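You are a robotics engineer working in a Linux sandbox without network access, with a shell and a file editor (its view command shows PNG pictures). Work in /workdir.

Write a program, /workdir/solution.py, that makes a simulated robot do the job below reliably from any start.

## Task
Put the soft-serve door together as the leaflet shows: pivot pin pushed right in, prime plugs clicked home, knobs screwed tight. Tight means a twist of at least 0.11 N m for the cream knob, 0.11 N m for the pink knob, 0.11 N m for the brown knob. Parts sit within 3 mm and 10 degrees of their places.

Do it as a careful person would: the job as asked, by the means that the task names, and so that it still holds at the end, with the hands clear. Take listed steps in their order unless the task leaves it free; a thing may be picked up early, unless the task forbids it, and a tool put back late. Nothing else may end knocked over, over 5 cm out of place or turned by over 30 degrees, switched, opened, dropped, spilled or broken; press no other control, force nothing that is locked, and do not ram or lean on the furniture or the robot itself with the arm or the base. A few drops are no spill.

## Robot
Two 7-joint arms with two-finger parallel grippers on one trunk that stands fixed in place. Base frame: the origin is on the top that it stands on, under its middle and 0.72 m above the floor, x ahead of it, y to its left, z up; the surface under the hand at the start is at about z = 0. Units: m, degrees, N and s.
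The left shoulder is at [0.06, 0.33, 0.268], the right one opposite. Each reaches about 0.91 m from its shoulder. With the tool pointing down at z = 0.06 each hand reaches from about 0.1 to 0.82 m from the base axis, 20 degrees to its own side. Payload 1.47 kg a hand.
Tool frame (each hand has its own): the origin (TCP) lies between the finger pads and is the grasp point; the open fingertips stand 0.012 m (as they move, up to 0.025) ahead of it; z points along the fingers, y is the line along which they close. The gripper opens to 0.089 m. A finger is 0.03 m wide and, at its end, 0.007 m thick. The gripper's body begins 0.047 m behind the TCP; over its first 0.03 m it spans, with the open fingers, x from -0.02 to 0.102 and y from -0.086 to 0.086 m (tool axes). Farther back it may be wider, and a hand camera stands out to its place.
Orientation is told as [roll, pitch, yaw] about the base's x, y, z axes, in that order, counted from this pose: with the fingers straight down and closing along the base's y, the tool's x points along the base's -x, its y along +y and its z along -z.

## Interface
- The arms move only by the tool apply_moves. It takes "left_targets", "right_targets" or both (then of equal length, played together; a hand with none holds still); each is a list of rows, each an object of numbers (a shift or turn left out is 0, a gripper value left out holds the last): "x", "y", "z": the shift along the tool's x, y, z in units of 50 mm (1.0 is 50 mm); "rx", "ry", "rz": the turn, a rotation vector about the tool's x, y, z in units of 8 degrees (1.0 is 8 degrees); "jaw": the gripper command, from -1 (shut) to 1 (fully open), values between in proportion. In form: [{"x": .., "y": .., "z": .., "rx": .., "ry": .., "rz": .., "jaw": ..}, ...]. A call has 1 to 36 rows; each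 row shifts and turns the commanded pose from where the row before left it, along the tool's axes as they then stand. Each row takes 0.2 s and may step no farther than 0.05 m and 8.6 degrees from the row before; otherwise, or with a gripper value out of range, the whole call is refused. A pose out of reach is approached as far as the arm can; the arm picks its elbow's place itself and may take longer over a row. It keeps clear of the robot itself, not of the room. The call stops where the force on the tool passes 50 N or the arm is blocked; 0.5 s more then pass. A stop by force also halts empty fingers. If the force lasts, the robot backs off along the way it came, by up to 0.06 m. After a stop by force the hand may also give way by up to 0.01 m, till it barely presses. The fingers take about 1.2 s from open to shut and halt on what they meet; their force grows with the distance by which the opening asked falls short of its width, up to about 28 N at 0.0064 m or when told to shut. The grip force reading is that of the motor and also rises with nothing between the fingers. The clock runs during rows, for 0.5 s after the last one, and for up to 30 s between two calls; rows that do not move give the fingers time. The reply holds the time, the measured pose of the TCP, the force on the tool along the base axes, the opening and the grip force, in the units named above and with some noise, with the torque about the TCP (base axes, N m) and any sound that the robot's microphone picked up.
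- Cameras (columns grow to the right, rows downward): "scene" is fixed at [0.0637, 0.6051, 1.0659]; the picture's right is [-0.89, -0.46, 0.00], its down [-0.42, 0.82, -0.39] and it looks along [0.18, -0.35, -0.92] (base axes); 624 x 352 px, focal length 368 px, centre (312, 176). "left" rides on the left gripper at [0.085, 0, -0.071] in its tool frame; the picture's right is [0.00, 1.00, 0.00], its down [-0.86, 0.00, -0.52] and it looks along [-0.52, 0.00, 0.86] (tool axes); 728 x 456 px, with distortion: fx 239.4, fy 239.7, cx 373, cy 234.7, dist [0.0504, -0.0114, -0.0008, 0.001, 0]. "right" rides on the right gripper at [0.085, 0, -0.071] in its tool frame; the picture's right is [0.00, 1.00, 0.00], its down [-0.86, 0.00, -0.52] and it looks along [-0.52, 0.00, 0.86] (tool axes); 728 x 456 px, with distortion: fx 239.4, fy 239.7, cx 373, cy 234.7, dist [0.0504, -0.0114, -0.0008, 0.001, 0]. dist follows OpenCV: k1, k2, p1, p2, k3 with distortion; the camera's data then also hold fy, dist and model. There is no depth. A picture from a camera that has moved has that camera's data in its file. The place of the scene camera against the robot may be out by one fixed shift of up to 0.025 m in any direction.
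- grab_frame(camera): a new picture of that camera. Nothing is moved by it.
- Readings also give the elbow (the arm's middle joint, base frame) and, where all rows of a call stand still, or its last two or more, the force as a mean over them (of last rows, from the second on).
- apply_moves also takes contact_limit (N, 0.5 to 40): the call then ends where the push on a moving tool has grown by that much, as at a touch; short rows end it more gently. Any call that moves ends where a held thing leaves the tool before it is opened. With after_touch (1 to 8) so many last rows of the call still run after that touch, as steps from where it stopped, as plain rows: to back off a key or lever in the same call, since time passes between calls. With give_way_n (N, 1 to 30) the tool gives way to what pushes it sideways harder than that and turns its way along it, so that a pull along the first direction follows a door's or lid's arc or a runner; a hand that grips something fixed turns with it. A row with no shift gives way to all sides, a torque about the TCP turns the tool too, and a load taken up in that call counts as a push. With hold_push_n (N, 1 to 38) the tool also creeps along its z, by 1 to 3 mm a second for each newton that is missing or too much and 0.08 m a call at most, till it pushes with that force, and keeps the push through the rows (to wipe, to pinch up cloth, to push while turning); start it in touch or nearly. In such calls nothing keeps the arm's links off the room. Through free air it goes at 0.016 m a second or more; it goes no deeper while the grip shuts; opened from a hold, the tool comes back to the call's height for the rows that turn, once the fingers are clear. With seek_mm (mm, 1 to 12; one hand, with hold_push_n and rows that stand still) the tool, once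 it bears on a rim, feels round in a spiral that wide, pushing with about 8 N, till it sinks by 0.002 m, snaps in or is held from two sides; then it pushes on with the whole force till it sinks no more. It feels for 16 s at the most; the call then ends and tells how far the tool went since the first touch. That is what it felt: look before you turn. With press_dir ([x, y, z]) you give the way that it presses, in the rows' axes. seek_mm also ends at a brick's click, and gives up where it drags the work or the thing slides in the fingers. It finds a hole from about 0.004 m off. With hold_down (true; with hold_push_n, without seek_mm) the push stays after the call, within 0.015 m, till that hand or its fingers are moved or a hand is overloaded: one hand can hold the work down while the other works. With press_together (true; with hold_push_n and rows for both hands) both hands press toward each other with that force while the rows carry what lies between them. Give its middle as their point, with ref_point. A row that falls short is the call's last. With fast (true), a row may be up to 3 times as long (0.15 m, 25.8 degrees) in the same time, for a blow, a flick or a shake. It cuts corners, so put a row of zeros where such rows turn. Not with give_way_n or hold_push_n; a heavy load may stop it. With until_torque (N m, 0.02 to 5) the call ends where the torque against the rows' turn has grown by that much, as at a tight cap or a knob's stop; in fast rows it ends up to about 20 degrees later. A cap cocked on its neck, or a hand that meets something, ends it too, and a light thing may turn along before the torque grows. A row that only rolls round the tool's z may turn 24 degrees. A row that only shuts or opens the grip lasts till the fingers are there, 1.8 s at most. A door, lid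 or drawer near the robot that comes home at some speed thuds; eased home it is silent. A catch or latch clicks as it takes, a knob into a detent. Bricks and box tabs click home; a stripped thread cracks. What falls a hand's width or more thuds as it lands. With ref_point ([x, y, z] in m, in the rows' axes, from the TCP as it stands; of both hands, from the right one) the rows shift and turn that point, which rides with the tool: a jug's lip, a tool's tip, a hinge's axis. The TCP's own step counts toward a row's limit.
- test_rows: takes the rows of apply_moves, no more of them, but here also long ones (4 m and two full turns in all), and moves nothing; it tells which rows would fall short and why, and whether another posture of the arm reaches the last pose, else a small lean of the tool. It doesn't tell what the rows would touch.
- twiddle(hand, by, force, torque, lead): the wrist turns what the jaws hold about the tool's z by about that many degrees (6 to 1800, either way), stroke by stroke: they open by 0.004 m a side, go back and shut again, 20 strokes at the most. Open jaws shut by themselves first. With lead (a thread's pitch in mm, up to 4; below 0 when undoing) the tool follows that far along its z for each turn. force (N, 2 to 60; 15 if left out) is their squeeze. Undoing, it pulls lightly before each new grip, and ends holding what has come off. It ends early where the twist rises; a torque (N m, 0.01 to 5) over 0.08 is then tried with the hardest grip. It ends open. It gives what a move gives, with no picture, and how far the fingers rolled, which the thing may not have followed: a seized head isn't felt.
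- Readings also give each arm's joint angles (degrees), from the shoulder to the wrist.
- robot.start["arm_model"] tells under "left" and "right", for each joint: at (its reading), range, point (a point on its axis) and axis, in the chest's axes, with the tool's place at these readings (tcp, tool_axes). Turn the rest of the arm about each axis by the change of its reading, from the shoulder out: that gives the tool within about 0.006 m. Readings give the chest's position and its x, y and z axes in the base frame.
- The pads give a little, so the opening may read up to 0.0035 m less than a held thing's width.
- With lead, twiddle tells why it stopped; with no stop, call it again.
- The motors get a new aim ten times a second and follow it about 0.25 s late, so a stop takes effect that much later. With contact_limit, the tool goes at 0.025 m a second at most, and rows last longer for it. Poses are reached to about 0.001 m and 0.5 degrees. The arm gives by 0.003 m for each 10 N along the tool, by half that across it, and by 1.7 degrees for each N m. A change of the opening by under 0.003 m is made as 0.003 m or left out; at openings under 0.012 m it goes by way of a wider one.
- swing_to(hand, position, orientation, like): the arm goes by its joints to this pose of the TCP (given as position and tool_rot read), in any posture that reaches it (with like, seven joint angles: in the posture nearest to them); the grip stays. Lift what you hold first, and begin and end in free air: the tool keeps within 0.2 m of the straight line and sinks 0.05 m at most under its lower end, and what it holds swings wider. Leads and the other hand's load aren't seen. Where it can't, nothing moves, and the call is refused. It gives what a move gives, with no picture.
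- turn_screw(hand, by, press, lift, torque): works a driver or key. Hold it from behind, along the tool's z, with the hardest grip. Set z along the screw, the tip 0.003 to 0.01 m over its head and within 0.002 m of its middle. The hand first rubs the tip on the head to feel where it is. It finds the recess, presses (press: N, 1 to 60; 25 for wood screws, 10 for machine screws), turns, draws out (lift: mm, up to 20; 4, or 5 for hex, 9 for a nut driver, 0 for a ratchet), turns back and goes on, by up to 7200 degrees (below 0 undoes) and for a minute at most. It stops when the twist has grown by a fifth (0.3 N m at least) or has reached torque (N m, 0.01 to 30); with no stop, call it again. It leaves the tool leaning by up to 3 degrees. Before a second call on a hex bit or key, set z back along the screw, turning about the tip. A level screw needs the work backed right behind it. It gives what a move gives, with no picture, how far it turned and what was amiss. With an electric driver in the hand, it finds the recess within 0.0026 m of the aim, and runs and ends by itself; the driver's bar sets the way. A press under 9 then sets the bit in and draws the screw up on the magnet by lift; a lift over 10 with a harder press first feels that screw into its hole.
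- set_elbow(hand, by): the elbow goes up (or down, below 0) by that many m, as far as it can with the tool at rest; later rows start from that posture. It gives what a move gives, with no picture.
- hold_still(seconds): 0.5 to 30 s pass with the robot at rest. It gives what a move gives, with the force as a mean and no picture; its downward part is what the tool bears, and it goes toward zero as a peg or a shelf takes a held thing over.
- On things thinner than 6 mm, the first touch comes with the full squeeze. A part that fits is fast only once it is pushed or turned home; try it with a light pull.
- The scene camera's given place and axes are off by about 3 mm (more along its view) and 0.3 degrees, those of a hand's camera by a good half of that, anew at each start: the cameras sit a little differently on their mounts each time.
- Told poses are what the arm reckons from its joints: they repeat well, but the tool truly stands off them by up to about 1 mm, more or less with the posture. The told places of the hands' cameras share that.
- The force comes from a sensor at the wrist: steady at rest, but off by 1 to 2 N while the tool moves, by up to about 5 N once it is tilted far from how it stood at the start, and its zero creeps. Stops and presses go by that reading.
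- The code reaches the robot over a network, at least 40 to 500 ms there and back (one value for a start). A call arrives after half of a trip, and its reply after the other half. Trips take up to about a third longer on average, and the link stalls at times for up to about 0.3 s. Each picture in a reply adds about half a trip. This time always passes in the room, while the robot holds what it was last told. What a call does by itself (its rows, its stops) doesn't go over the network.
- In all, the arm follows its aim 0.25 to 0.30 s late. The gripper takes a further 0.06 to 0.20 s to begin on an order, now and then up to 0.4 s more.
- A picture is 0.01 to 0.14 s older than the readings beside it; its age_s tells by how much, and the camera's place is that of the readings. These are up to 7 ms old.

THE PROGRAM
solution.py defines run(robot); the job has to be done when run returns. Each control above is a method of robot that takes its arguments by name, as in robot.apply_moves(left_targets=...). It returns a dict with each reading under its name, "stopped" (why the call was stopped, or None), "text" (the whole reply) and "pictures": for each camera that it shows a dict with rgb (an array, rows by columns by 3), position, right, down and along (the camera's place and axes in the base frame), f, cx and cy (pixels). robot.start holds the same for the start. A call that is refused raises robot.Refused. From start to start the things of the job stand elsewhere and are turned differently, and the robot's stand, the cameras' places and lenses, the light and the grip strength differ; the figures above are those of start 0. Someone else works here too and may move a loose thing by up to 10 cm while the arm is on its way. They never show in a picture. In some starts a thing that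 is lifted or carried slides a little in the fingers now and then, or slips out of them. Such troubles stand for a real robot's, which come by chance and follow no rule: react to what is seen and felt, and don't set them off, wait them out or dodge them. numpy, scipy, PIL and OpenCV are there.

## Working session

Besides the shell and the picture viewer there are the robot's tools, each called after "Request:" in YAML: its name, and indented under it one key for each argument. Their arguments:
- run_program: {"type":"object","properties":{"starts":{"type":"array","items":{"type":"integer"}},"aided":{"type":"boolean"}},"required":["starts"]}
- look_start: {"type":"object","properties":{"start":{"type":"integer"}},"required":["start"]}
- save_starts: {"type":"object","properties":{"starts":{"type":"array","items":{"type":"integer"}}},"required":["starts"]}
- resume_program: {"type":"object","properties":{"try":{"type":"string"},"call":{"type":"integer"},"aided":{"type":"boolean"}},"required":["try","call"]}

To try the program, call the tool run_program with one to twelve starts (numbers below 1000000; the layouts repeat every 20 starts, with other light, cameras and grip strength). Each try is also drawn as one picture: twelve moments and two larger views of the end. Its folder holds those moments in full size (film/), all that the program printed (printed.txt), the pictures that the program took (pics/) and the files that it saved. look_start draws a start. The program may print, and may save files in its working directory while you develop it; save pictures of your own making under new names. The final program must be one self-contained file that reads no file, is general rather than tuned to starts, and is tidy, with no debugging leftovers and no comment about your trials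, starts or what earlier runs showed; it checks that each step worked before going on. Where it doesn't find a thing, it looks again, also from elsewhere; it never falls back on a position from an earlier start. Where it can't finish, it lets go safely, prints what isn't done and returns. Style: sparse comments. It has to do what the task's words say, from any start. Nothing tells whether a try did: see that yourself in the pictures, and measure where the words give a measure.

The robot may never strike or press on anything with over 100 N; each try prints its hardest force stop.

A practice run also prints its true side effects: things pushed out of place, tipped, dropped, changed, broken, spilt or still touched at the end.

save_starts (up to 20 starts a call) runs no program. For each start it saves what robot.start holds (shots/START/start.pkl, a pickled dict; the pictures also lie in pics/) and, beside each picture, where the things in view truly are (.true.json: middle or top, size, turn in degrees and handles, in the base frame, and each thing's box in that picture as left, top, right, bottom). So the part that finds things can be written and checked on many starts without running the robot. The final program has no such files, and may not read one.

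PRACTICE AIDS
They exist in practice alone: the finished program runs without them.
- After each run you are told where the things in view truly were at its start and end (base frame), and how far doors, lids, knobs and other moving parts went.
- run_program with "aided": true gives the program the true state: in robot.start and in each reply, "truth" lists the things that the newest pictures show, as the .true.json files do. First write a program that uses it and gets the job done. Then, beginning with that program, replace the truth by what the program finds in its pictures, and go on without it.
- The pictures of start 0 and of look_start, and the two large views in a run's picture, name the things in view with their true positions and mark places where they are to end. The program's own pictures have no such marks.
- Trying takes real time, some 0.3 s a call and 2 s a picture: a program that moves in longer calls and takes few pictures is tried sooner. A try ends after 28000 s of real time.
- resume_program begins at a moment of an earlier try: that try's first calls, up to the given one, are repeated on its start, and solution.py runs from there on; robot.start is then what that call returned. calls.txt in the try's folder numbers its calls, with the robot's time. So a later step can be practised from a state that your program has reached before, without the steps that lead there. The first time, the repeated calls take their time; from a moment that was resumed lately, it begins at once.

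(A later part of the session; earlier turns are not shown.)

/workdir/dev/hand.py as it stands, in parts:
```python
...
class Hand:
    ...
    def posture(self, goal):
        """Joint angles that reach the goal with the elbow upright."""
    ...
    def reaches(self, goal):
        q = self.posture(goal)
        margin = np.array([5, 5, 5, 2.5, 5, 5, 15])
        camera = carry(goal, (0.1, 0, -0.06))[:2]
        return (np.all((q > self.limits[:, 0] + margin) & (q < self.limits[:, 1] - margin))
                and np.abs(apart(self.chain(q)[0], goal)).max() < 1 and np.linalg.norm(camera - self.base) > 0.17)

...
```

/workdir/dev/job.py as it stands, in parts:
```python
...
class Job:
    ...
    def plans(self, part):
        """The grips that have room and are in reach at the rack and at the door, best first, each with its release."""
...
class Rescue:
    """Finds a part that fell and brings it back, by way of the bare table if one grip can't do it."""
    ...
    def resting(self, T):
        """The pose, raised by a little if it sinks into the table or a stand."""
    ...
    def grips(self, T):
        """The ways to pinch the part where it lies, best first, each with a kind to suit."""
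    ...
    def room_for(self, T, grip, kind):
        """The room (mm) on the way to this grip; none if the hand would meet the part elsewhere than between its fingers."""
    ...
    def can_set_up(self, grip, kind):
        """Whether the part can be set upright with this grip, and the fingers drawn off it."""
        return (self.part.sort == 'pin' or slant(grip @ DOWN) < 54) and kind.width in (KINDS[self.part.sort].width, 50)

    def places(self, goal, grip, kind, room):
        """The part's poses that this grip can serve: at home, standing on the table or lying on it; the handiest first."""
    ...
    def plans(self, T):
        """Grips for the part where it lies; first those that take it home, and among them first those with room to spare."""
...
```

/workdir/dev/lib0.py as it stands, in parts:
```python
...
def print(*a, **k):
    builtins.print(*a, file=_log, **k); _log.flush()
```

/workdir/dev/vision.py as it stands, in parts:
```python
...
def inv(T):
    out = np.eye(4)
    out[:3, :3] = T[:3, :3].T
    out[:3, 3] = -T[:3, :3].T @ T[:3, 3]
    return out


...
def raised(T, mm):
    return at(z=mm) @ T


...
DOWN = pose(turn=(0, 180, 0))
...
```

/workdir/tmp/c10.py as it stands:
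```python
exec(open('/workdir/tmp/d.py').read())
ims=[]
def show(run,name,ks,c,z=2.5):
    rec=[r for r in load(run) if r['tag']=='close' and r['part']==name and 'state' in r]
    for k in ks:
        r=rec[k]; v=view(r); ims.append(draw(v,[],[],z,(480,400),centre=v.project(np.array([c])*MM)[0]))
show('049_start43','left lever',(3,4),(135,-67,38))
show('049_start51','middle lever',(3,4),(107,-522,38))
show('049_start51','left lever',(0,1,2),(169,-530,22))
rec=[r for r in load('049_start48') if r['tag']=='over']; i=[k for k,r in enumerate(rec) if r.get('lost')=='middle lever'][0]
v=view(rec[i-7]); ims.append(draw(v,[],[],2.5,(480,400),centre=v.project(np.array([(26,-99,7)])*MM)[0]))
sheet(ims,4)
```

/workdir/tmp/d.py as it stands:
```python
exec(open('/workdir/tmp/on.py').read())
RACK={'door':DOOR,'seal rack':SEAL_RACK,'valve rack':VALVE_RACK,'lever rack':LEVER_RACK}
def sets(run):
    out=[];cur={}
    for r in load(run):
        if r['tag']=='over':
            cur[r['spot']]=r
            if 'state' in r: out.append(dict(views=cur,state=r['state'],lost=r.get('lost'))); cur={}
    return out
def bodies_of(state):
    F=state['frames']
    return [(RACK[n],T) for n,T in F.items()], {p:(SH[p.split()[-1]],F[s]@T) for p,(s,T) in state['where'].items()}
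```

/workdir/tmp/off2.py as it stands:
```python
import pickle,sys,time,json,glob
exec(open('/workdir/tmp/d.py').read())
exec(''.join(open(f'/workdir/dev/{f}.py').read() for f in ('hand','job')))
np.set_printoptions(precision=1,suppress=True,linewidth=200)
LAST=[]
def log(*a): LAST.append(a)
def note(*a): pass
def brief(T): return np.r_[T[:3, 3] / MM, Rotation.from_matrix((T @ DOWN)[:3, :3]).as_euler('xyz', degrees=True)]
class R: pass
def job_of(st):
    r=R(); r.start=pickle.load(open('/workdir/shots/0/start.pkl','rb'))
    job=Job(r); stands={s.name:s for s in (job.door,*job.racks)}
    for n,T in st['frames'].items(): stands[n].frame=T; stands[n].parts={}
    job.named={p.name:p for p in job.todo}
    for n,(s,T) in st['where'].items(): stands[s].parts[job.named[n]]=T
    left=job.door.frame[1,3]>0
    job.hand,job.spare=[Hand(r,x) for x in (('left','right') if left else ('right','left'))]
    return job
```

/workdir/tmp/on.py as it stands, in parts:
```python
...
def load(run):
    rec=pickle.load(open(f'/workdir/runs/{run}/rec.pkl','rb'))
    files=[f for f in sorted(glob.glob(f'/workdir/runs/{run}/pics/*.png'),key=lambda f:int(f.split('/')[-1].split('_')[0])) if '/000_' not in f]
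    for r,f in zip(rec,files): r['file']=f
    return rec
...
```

View /workdir/tmp/a.png

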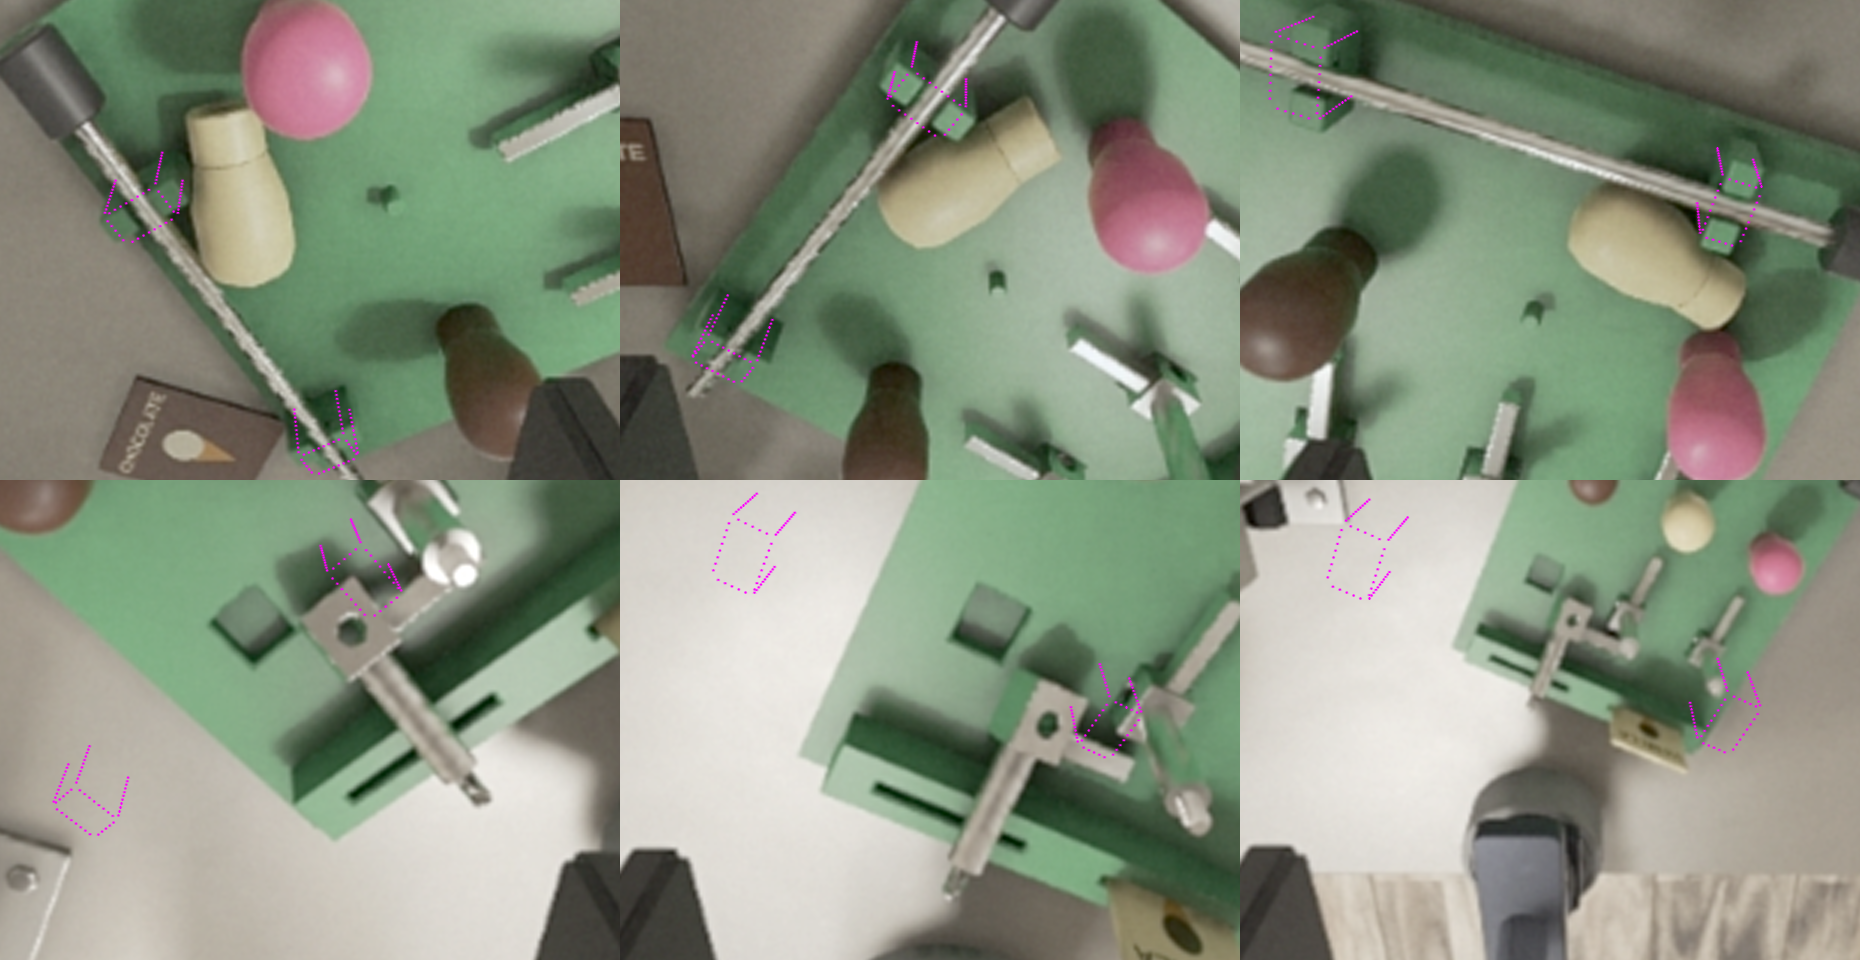

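```bash
cd /workdir && sed -i "s/rec=\[r for r in load('049_start48') if r\['tag'\]=='over'\]/rec=load('049_start48')/" tmp/c10.py && python3 tmp/c10.py; cat > tmp/c11.py <<'E'
exec(open('/workdir/tmp/off2.py').read())
def case(run,name,k=0):
    rec=[r for r in load(run) if r.get('share',0)>.5 and r.get('part')==name]
    r=rec[k]; job=job_of(r['state']); part=job.named[name]; res=Rescue(job,part); return job,part,res,res.resting(r['found'])
if __name__=='__main__' and len(sys.argv)<2:
    job,part,res,T=case('049_start42','chocolate card')
    for g,k in islice(res.plans(T),1):
        print(LAST[-1]); 
        for dz in (0,-1,-2,-3): print([brief(p@inv(T)@raised(T@g,dz)) for p in res.places('lie',inv(T)@raised(T@g,dz),k,3)][:1])
    job,part,res,T=case('049_start51','vanilla card',-1); print(brief(T@DOWN),T[:3,2])
    G=[(g,k) for g,k in res.grips(T) if res.can_set_up(g,k) and res.room_for(T,g,k)>2.5]
    for g,k in G[:8]: print(k.width,brief(T@g),job.hand.reaches(T@g),job.hand.posture(T@g).round(),len(list(res.places('home',g,k,4.5))))
E
python3 tmp/c11.py
```

```text
('PLAN', 'home', 2.5, 50, array([102.,  15.,  31.,   5.,  39., -34.]), array([-24.1, -22.2]))
[array([390.9, 649.5,  36.6,  -0. ,  45. , 179.9])]
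[array([391. , 649.6,  35.6,  -0. ,  45. , 179.9])]
[array([391.1, 649.7,  34.6,  -0. ,  45. , 179.9])]
[array([391.2, 649.7,  33.6,  -0. ,  45. , 179.9])]
[ 409.9 -676.9    2.  -135.4   89.8  -15.7] [-0.5  0.9 -0. ]
50 [ 383.  -629.8   28.4   -0.2   39.   119.6] True [ -43.   13.    0.  142. -140.   17.  155.] 0
50 [ 383.  -629.8   28.4    0.2  -39.   -60.4] True [ -43.   13.    0.  142. -140.   17.  -25.] 0
50 [ 381.2 -626.6   27.8   -0.2   47.   119.5] False [ -39.   12.    0.  147. -147.   29.  165.] 1
50 [ 393.9 -648.9   28.4   -0.2   39.   119.6] True [ -44.   16.    0.  138. -139.   15.  153.] 0
50 [ 392.1 -645.7   27.8   -0.2   47.   119.5] False [ -41.   15.    0.  143. -147.   27.  164.] 0
50 [ 393.9 -648.9   28.4    0.2  -39.   -60.4] True [ -44.   16.    0.  138. -139.   15.  -27.] 0
50 [ 404.8 -668.    28.5   -0.2   39.   119.6] True [ -46.   19.    0.  133. -138.   14.  151.] 0
50 [ 403.  -664.8   27.9   -0.2   47.   119.5] False [ -42.   18.    0.  139. -148.   25.  163.] 0
```

View /workdir/tmp/a.png

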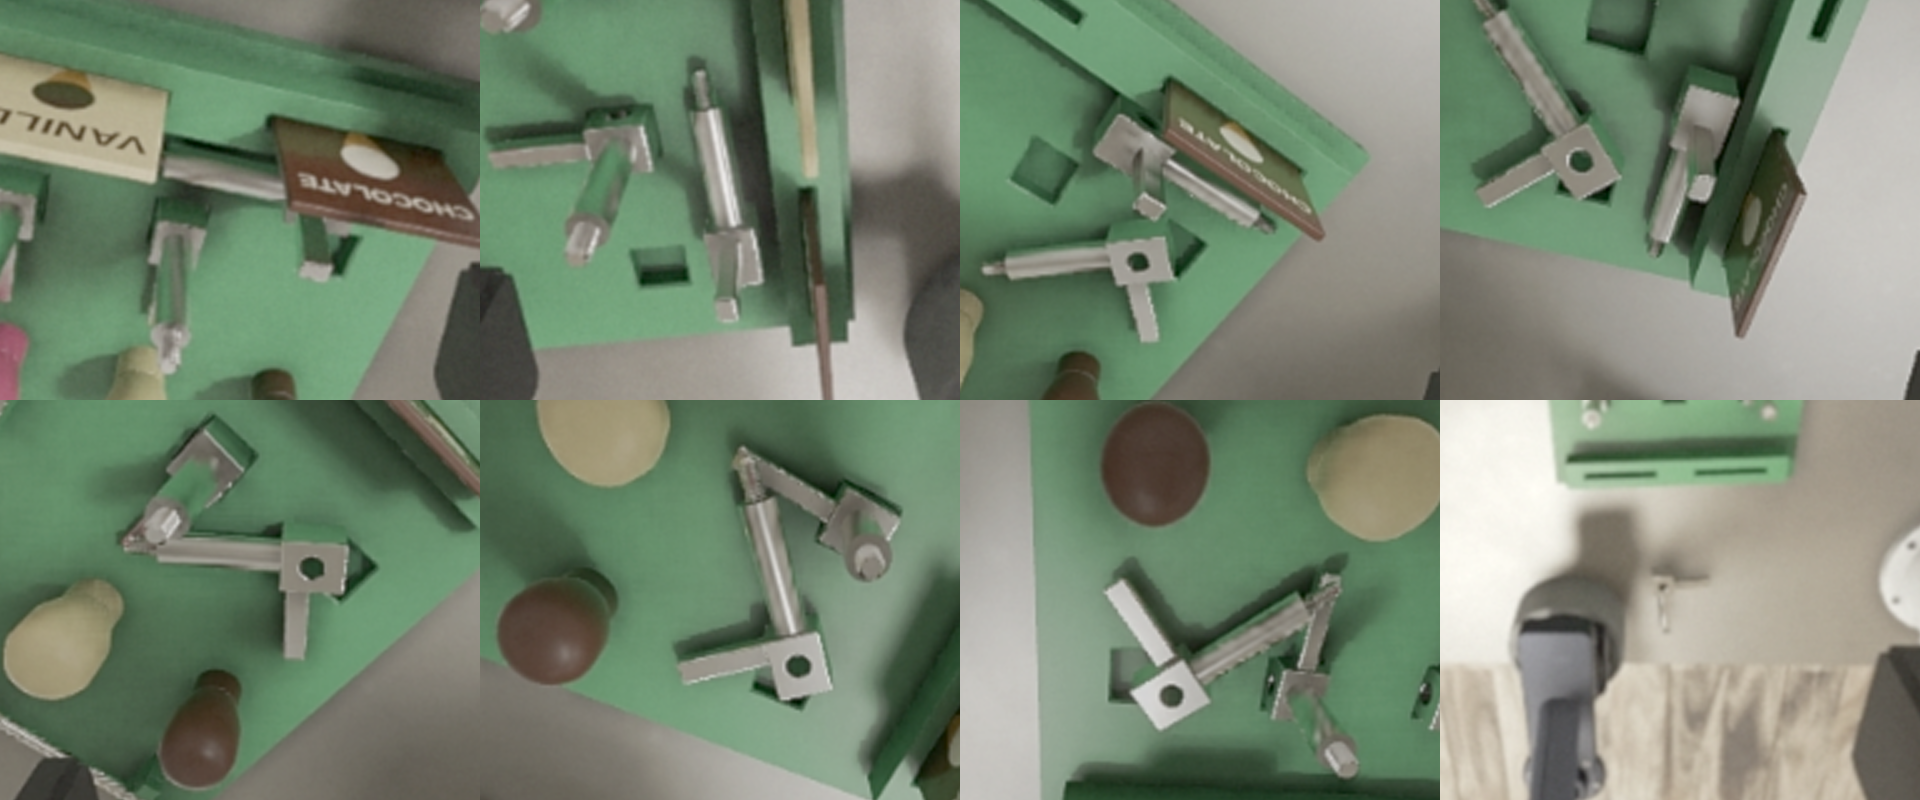

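```bash
cd /workdir; ls; wc -l dev/*.py; cat build.sh final.sh mk.sh
```

```text
build.sh
dev
final.sh
lg.sh
mk.sh
pics
rs.sh
runs
shots
sm.sh
solution.py
start0
tmp
    67 dev/debug.py
    15 dev/e1.py
    30 dev/e10.py
    20 dev/e11.py
    17 dev/e12.py
    14 dev/e13.py
    23 dev/e14.py
    13 dev/e15.py
    31 dev/e16.py
    56 dev/e17.py
    10 dev/e18.py
    25 dev/e19.py
    14 dev/e2.py
     7 dev/e20.py
    17 dev/e21.py
    21 dev/e22.py
    30 dev/e23.py
    31 dev/e24.py
    34 dev/e25.py
    11 dev/e26.py
    15 dev/e3.py
    23 dev/e4.py
    27 dev/e5.py
    42 dev/e6.py
    13 dev/e7.py
    15 dev/e8.py
    30 dev/e9.py
   149 dev/hand.py
    99 dev/hand0.py
   140 dev/hand_v4.py
    11 dev/head.py
   871 dev/job.py
   370 dev/job_v1.py
   511 dev/job_v2.py
   707 dev/job_v3.py
   730 dev/job_v4.py
    54 dev/kin.py
    39 dev/lib0.py
    66 dev/models.py
   100 dev/search.py
    88 dev/search_v2.py
   419 dev/vision.py
  5005 total
#!/bin/bash
cd /workdir; ./mk.sh head.py debug.py vision.py models.py search.py hand.py job.py; python3 -m pyflakes solution.py 2>/dev/null | head; python3 -c "import ast;ast.parse(open('solution.py').read())"
#!/bin/bash
cd /workdir/dev; cat head.py vision.py models.py search.py hand.py job.py | grep -v '# dev$' | cat -s | python3 -c "
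import sys,re
s=sys.stdin.read()
s=re.sub(r'\n+(?=(def |class |@))','\n\n\n',s); s=re.sub(r'(\n@\w+)\n+',r'\1\n',s)
s=re.sub(r'(\n {4,}[^\n]*\n)\n(?=[A-Z_]+ = )',r'\1\n\n',s)
open('../solution.py','w').write(s)"
cd ..; python3 -m pyflakes solution.py; python3 -c "import ast;ast.parse(open('solution.py').read())"; grep -nE '\b(log|tag|truth|seen|note)\(' solution.py | grep -v 'self.note\|hand.note\|def note'; wc -l solution.py
#!/bin/bash
cd /workdir/dev; cat "$@" > ../solution.py
```

```bash
cd /workdir; cat dev/head.py dev/hand.py
```

```text
"""Puts the soft-serve door together, working from the hand cameras' pictures."""
import math
from contextlib import suppress
from dataclasses import dataclass, replace
from functools import lru_cache
from itertools import islice, product

import cv2
import numpy as np
from scipy.spatial.transform import Rotation



class Trouble(Exception):
    """A step did not go as planned."""


class Lost(Trouble):
    """A part is not where it should be."""


class Stuck(Trouble):
    """The part in the fingers does not go in."""


class Hand:
    """One arm with its gripper and camera."""

    def __init__(self, robot, side):
        self.robot, self.side = robot, side
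        model = robot.start['arm_model'][side]
        chest = np.array(robot.start['chest position'])
        self.zero, self.limits = np.array(model['at']), np.array(model['range'])
        self.pivots = np.array(model['point']) + chest
        self.axes = np.array(model['axis']) / np.linalg.norm(model['axis'], axis=1)[:, None]
        self.rest = pose(np.array(model['tcp']) + chest)
        self.rest[:3, :3] = np.array(model['tool_axes']).T
        self.base = self.pivots[0, :2]
        self.trim = np.eye(4)
        self.note(robot.start)
        self.aim = self.pose

    def note(self, reply):
        self.pose = pose(reply[self.side + '_position'])
        self.pose[:3, :3] = Rotation.from_euler('xyz', reply[self.side + '_tool_rot'], degrees=True).as_matrix() @ DOWN[:3, :3]
        self.opening, self.squeeze = reply[self.side + '_opening'] / MM, reply[self.side + '_grip_force']
        self.stopped, self.text = reply.get('stopped'), reply.get('text', '')
        self.slipped = 'left the tool' in (self.stopped or '')
        note(self, reply)  # dev
        if self.slipped:
            self.aim = self.pose
            if self.squeeze < 0.6 or self.opening < 1:
                raise Lost('it slipped out of the fingers')

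    def holds(self, width):
        return self.squeeze > 0.6 and abs(self.opening - width) < 2.5

    def chain(self, joints):
        T, points, axes = np.eye(4), [], []
        for p, a, angle in zip(self.pivots, self.axes, joints - self.zero):
            points.append(carry(T, p))
            axes.append(T[:3, :3] @ a)
            T = T @ pose(p, a * angle) @ pose(-p)
        return T @ self.rest, np.array(points), np.array(axes)

    def posture(self, goal):
        """Joint angles that reach the goal with the elbow upright."""
        out = goal[:2, 3] - self.base
        q = np.array([np.degrees(np.arctan2(out[1], out[0])) * self.axes[0, 2], -10, 0, 110, 0, 80, 0.0])
        q[6] = apart(self.chain(q)[0], goal)[3:] @ (self.rest[:3, :3].T @ self.axes[6])
        free = [0, 1, 3, 4, 5, 6]
        for _ in range(60):
            T, points, axes = self.chain(q)
            miss = np.r_[goal[:3, 3] - T[:3, 3], 0.3 * T[:3, :3] @ np.radians(apart(T, goal)[3:])]
            if np.linalg.norm(miss) < 2e-4:
                break
            J = np.vstack([np.cross(axes, T[:3, 3] - points).T, 0.3 * axes.T])[:, free]
            step = np.degrees(np.linalg.solve(J.T @ J + 1e-4 * np.eye(6), J.T @ miss))
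            q[free] += step * min(1, 15 / np.abs(step).max())
        q[6] = (q[6] + 180) % 360 - 180
        return q

    def reaches(self, goal):
        q = self.posture(goal)
        margin = np.array([5, 5, 5, 2.5, 5, 5, 15])
        camera = carry(goal, (0.1, 0, -0.06))[:2]
        return (np.all((q > self.limits[:, 0] + margin) & (q < self.limits[:, 1] - margin))
                and np.abs(apart(self.chain(q)[0], goal)).max() < 1 and np.linalg.norm(camera - self.base) > 0.17)

    def swing(self, goal):
        angles = Rotation.from_matrix((goal @ DOWN)[:3, :3]).as_euler('xyz', degrees=True)
        try:
            self.note(self.robot.swing_to(hand=self.side, position=goal[:3, 3].tolist(), orientation=angles.tolist(),
                                          like=self.posture(goal).tolist()))
        except self.robot.Refused:
            log('REFUSED', brief(goal))  # dev
            return False
        self.aim = self.pose if self.stopped else goal
        return self.swing(goal) if self.slipped else not self.stopped

    def rows(self, goal, step=45):
        way = apart(self.aim, goal)
        n = min(36, int(max(np.linalg.norm(way[:3]) / step, np.linalg.norm(way[3:]) / 8)) + 1)
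        poses = [self.aim @ nudge(way * i / n) for i in range(n + 1)]
        return [dict(zip(('x', 'y', 'z', 'rx', 'ry', 'rz'), (apart(a, b) / (50, 50, 50, 8, 8, 8)).tolist()))
                for a, b in zip(poses, poses[1:])]

    def play(self, rows, **options):
        self.note(self.robot.apply_moves(**{self.side + '_targets': rows}, **options))

    def can_move(self, goal):
        return 'fall short' not in self.robot.test_rows(**{self.side + '_targets': self.rows(goal)})['text']

    def move(self, goal, step=45, **options):
        """Goes in a straight line, by step mm a row at most; tells whether it got there."""
        start, way = self.aim, apart(self.aim, goal)
        self.play(self.rows(goal, step), **options)
        if self.slipped:
            return self.move(goal, step, **options)
        if not self.stopped and 'out of reach' not in self.text:
            self.aim = goal
            return True
        if "row's line" in self.text:
            self.aim = start @ nudge(way * (apart(start, self.pose)[:3] @ way[:3]) / max(way[:3] @ way[:3], 1e-6))
        else:
            self.aim = self.pose
        return False

    def seek(self, direction, push):
        """Feels round for the opening while pushing along a direction of the base frame."""
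        self.play([{}] * 3, hold_push_n=push, seek_mm=3, press_dir=(self.aim[:3, :3].T @ direction).tolist())
        self.aim = self.pose

    def lean_on(self, force):
        """Pushes along the tool for a moment, giving way to the sides."""
        self.play([{}] * 6, hold_push_n=force, give_way_n=3)
        self.aim = self.pose

    def rise(self):
        if height(self.aim) < CRUISE - 5:
            self.move(lifted_to(self.aim, CRUISE))

    def travel(self, goal):
        """Goes up, across and down to the goal; tells whether it got there."""
        self.rise()
        if not self.swing(lifted_to(goal, max(CRUISE, height(goal)))):
            return False
        return height(goal) >= CRUISE or (self.can_move(goal) and self.move(goal))

    def jaws(self, width):
        self.play([{'jaw': float(np.clip(width / 44.4 - 1, -1, 1))}])
        if self.slipped:
            self.jaws(width)
        elif self.stopped:
            self.aim = self.pose

    def look(self):
        reply = self.robot.grab_frame(camera=self.side)
        seen(self, reply)  # dev
        return View(reply['pictures'][self.side], self.pose[:3, 3], self.opening, self.trim)
```

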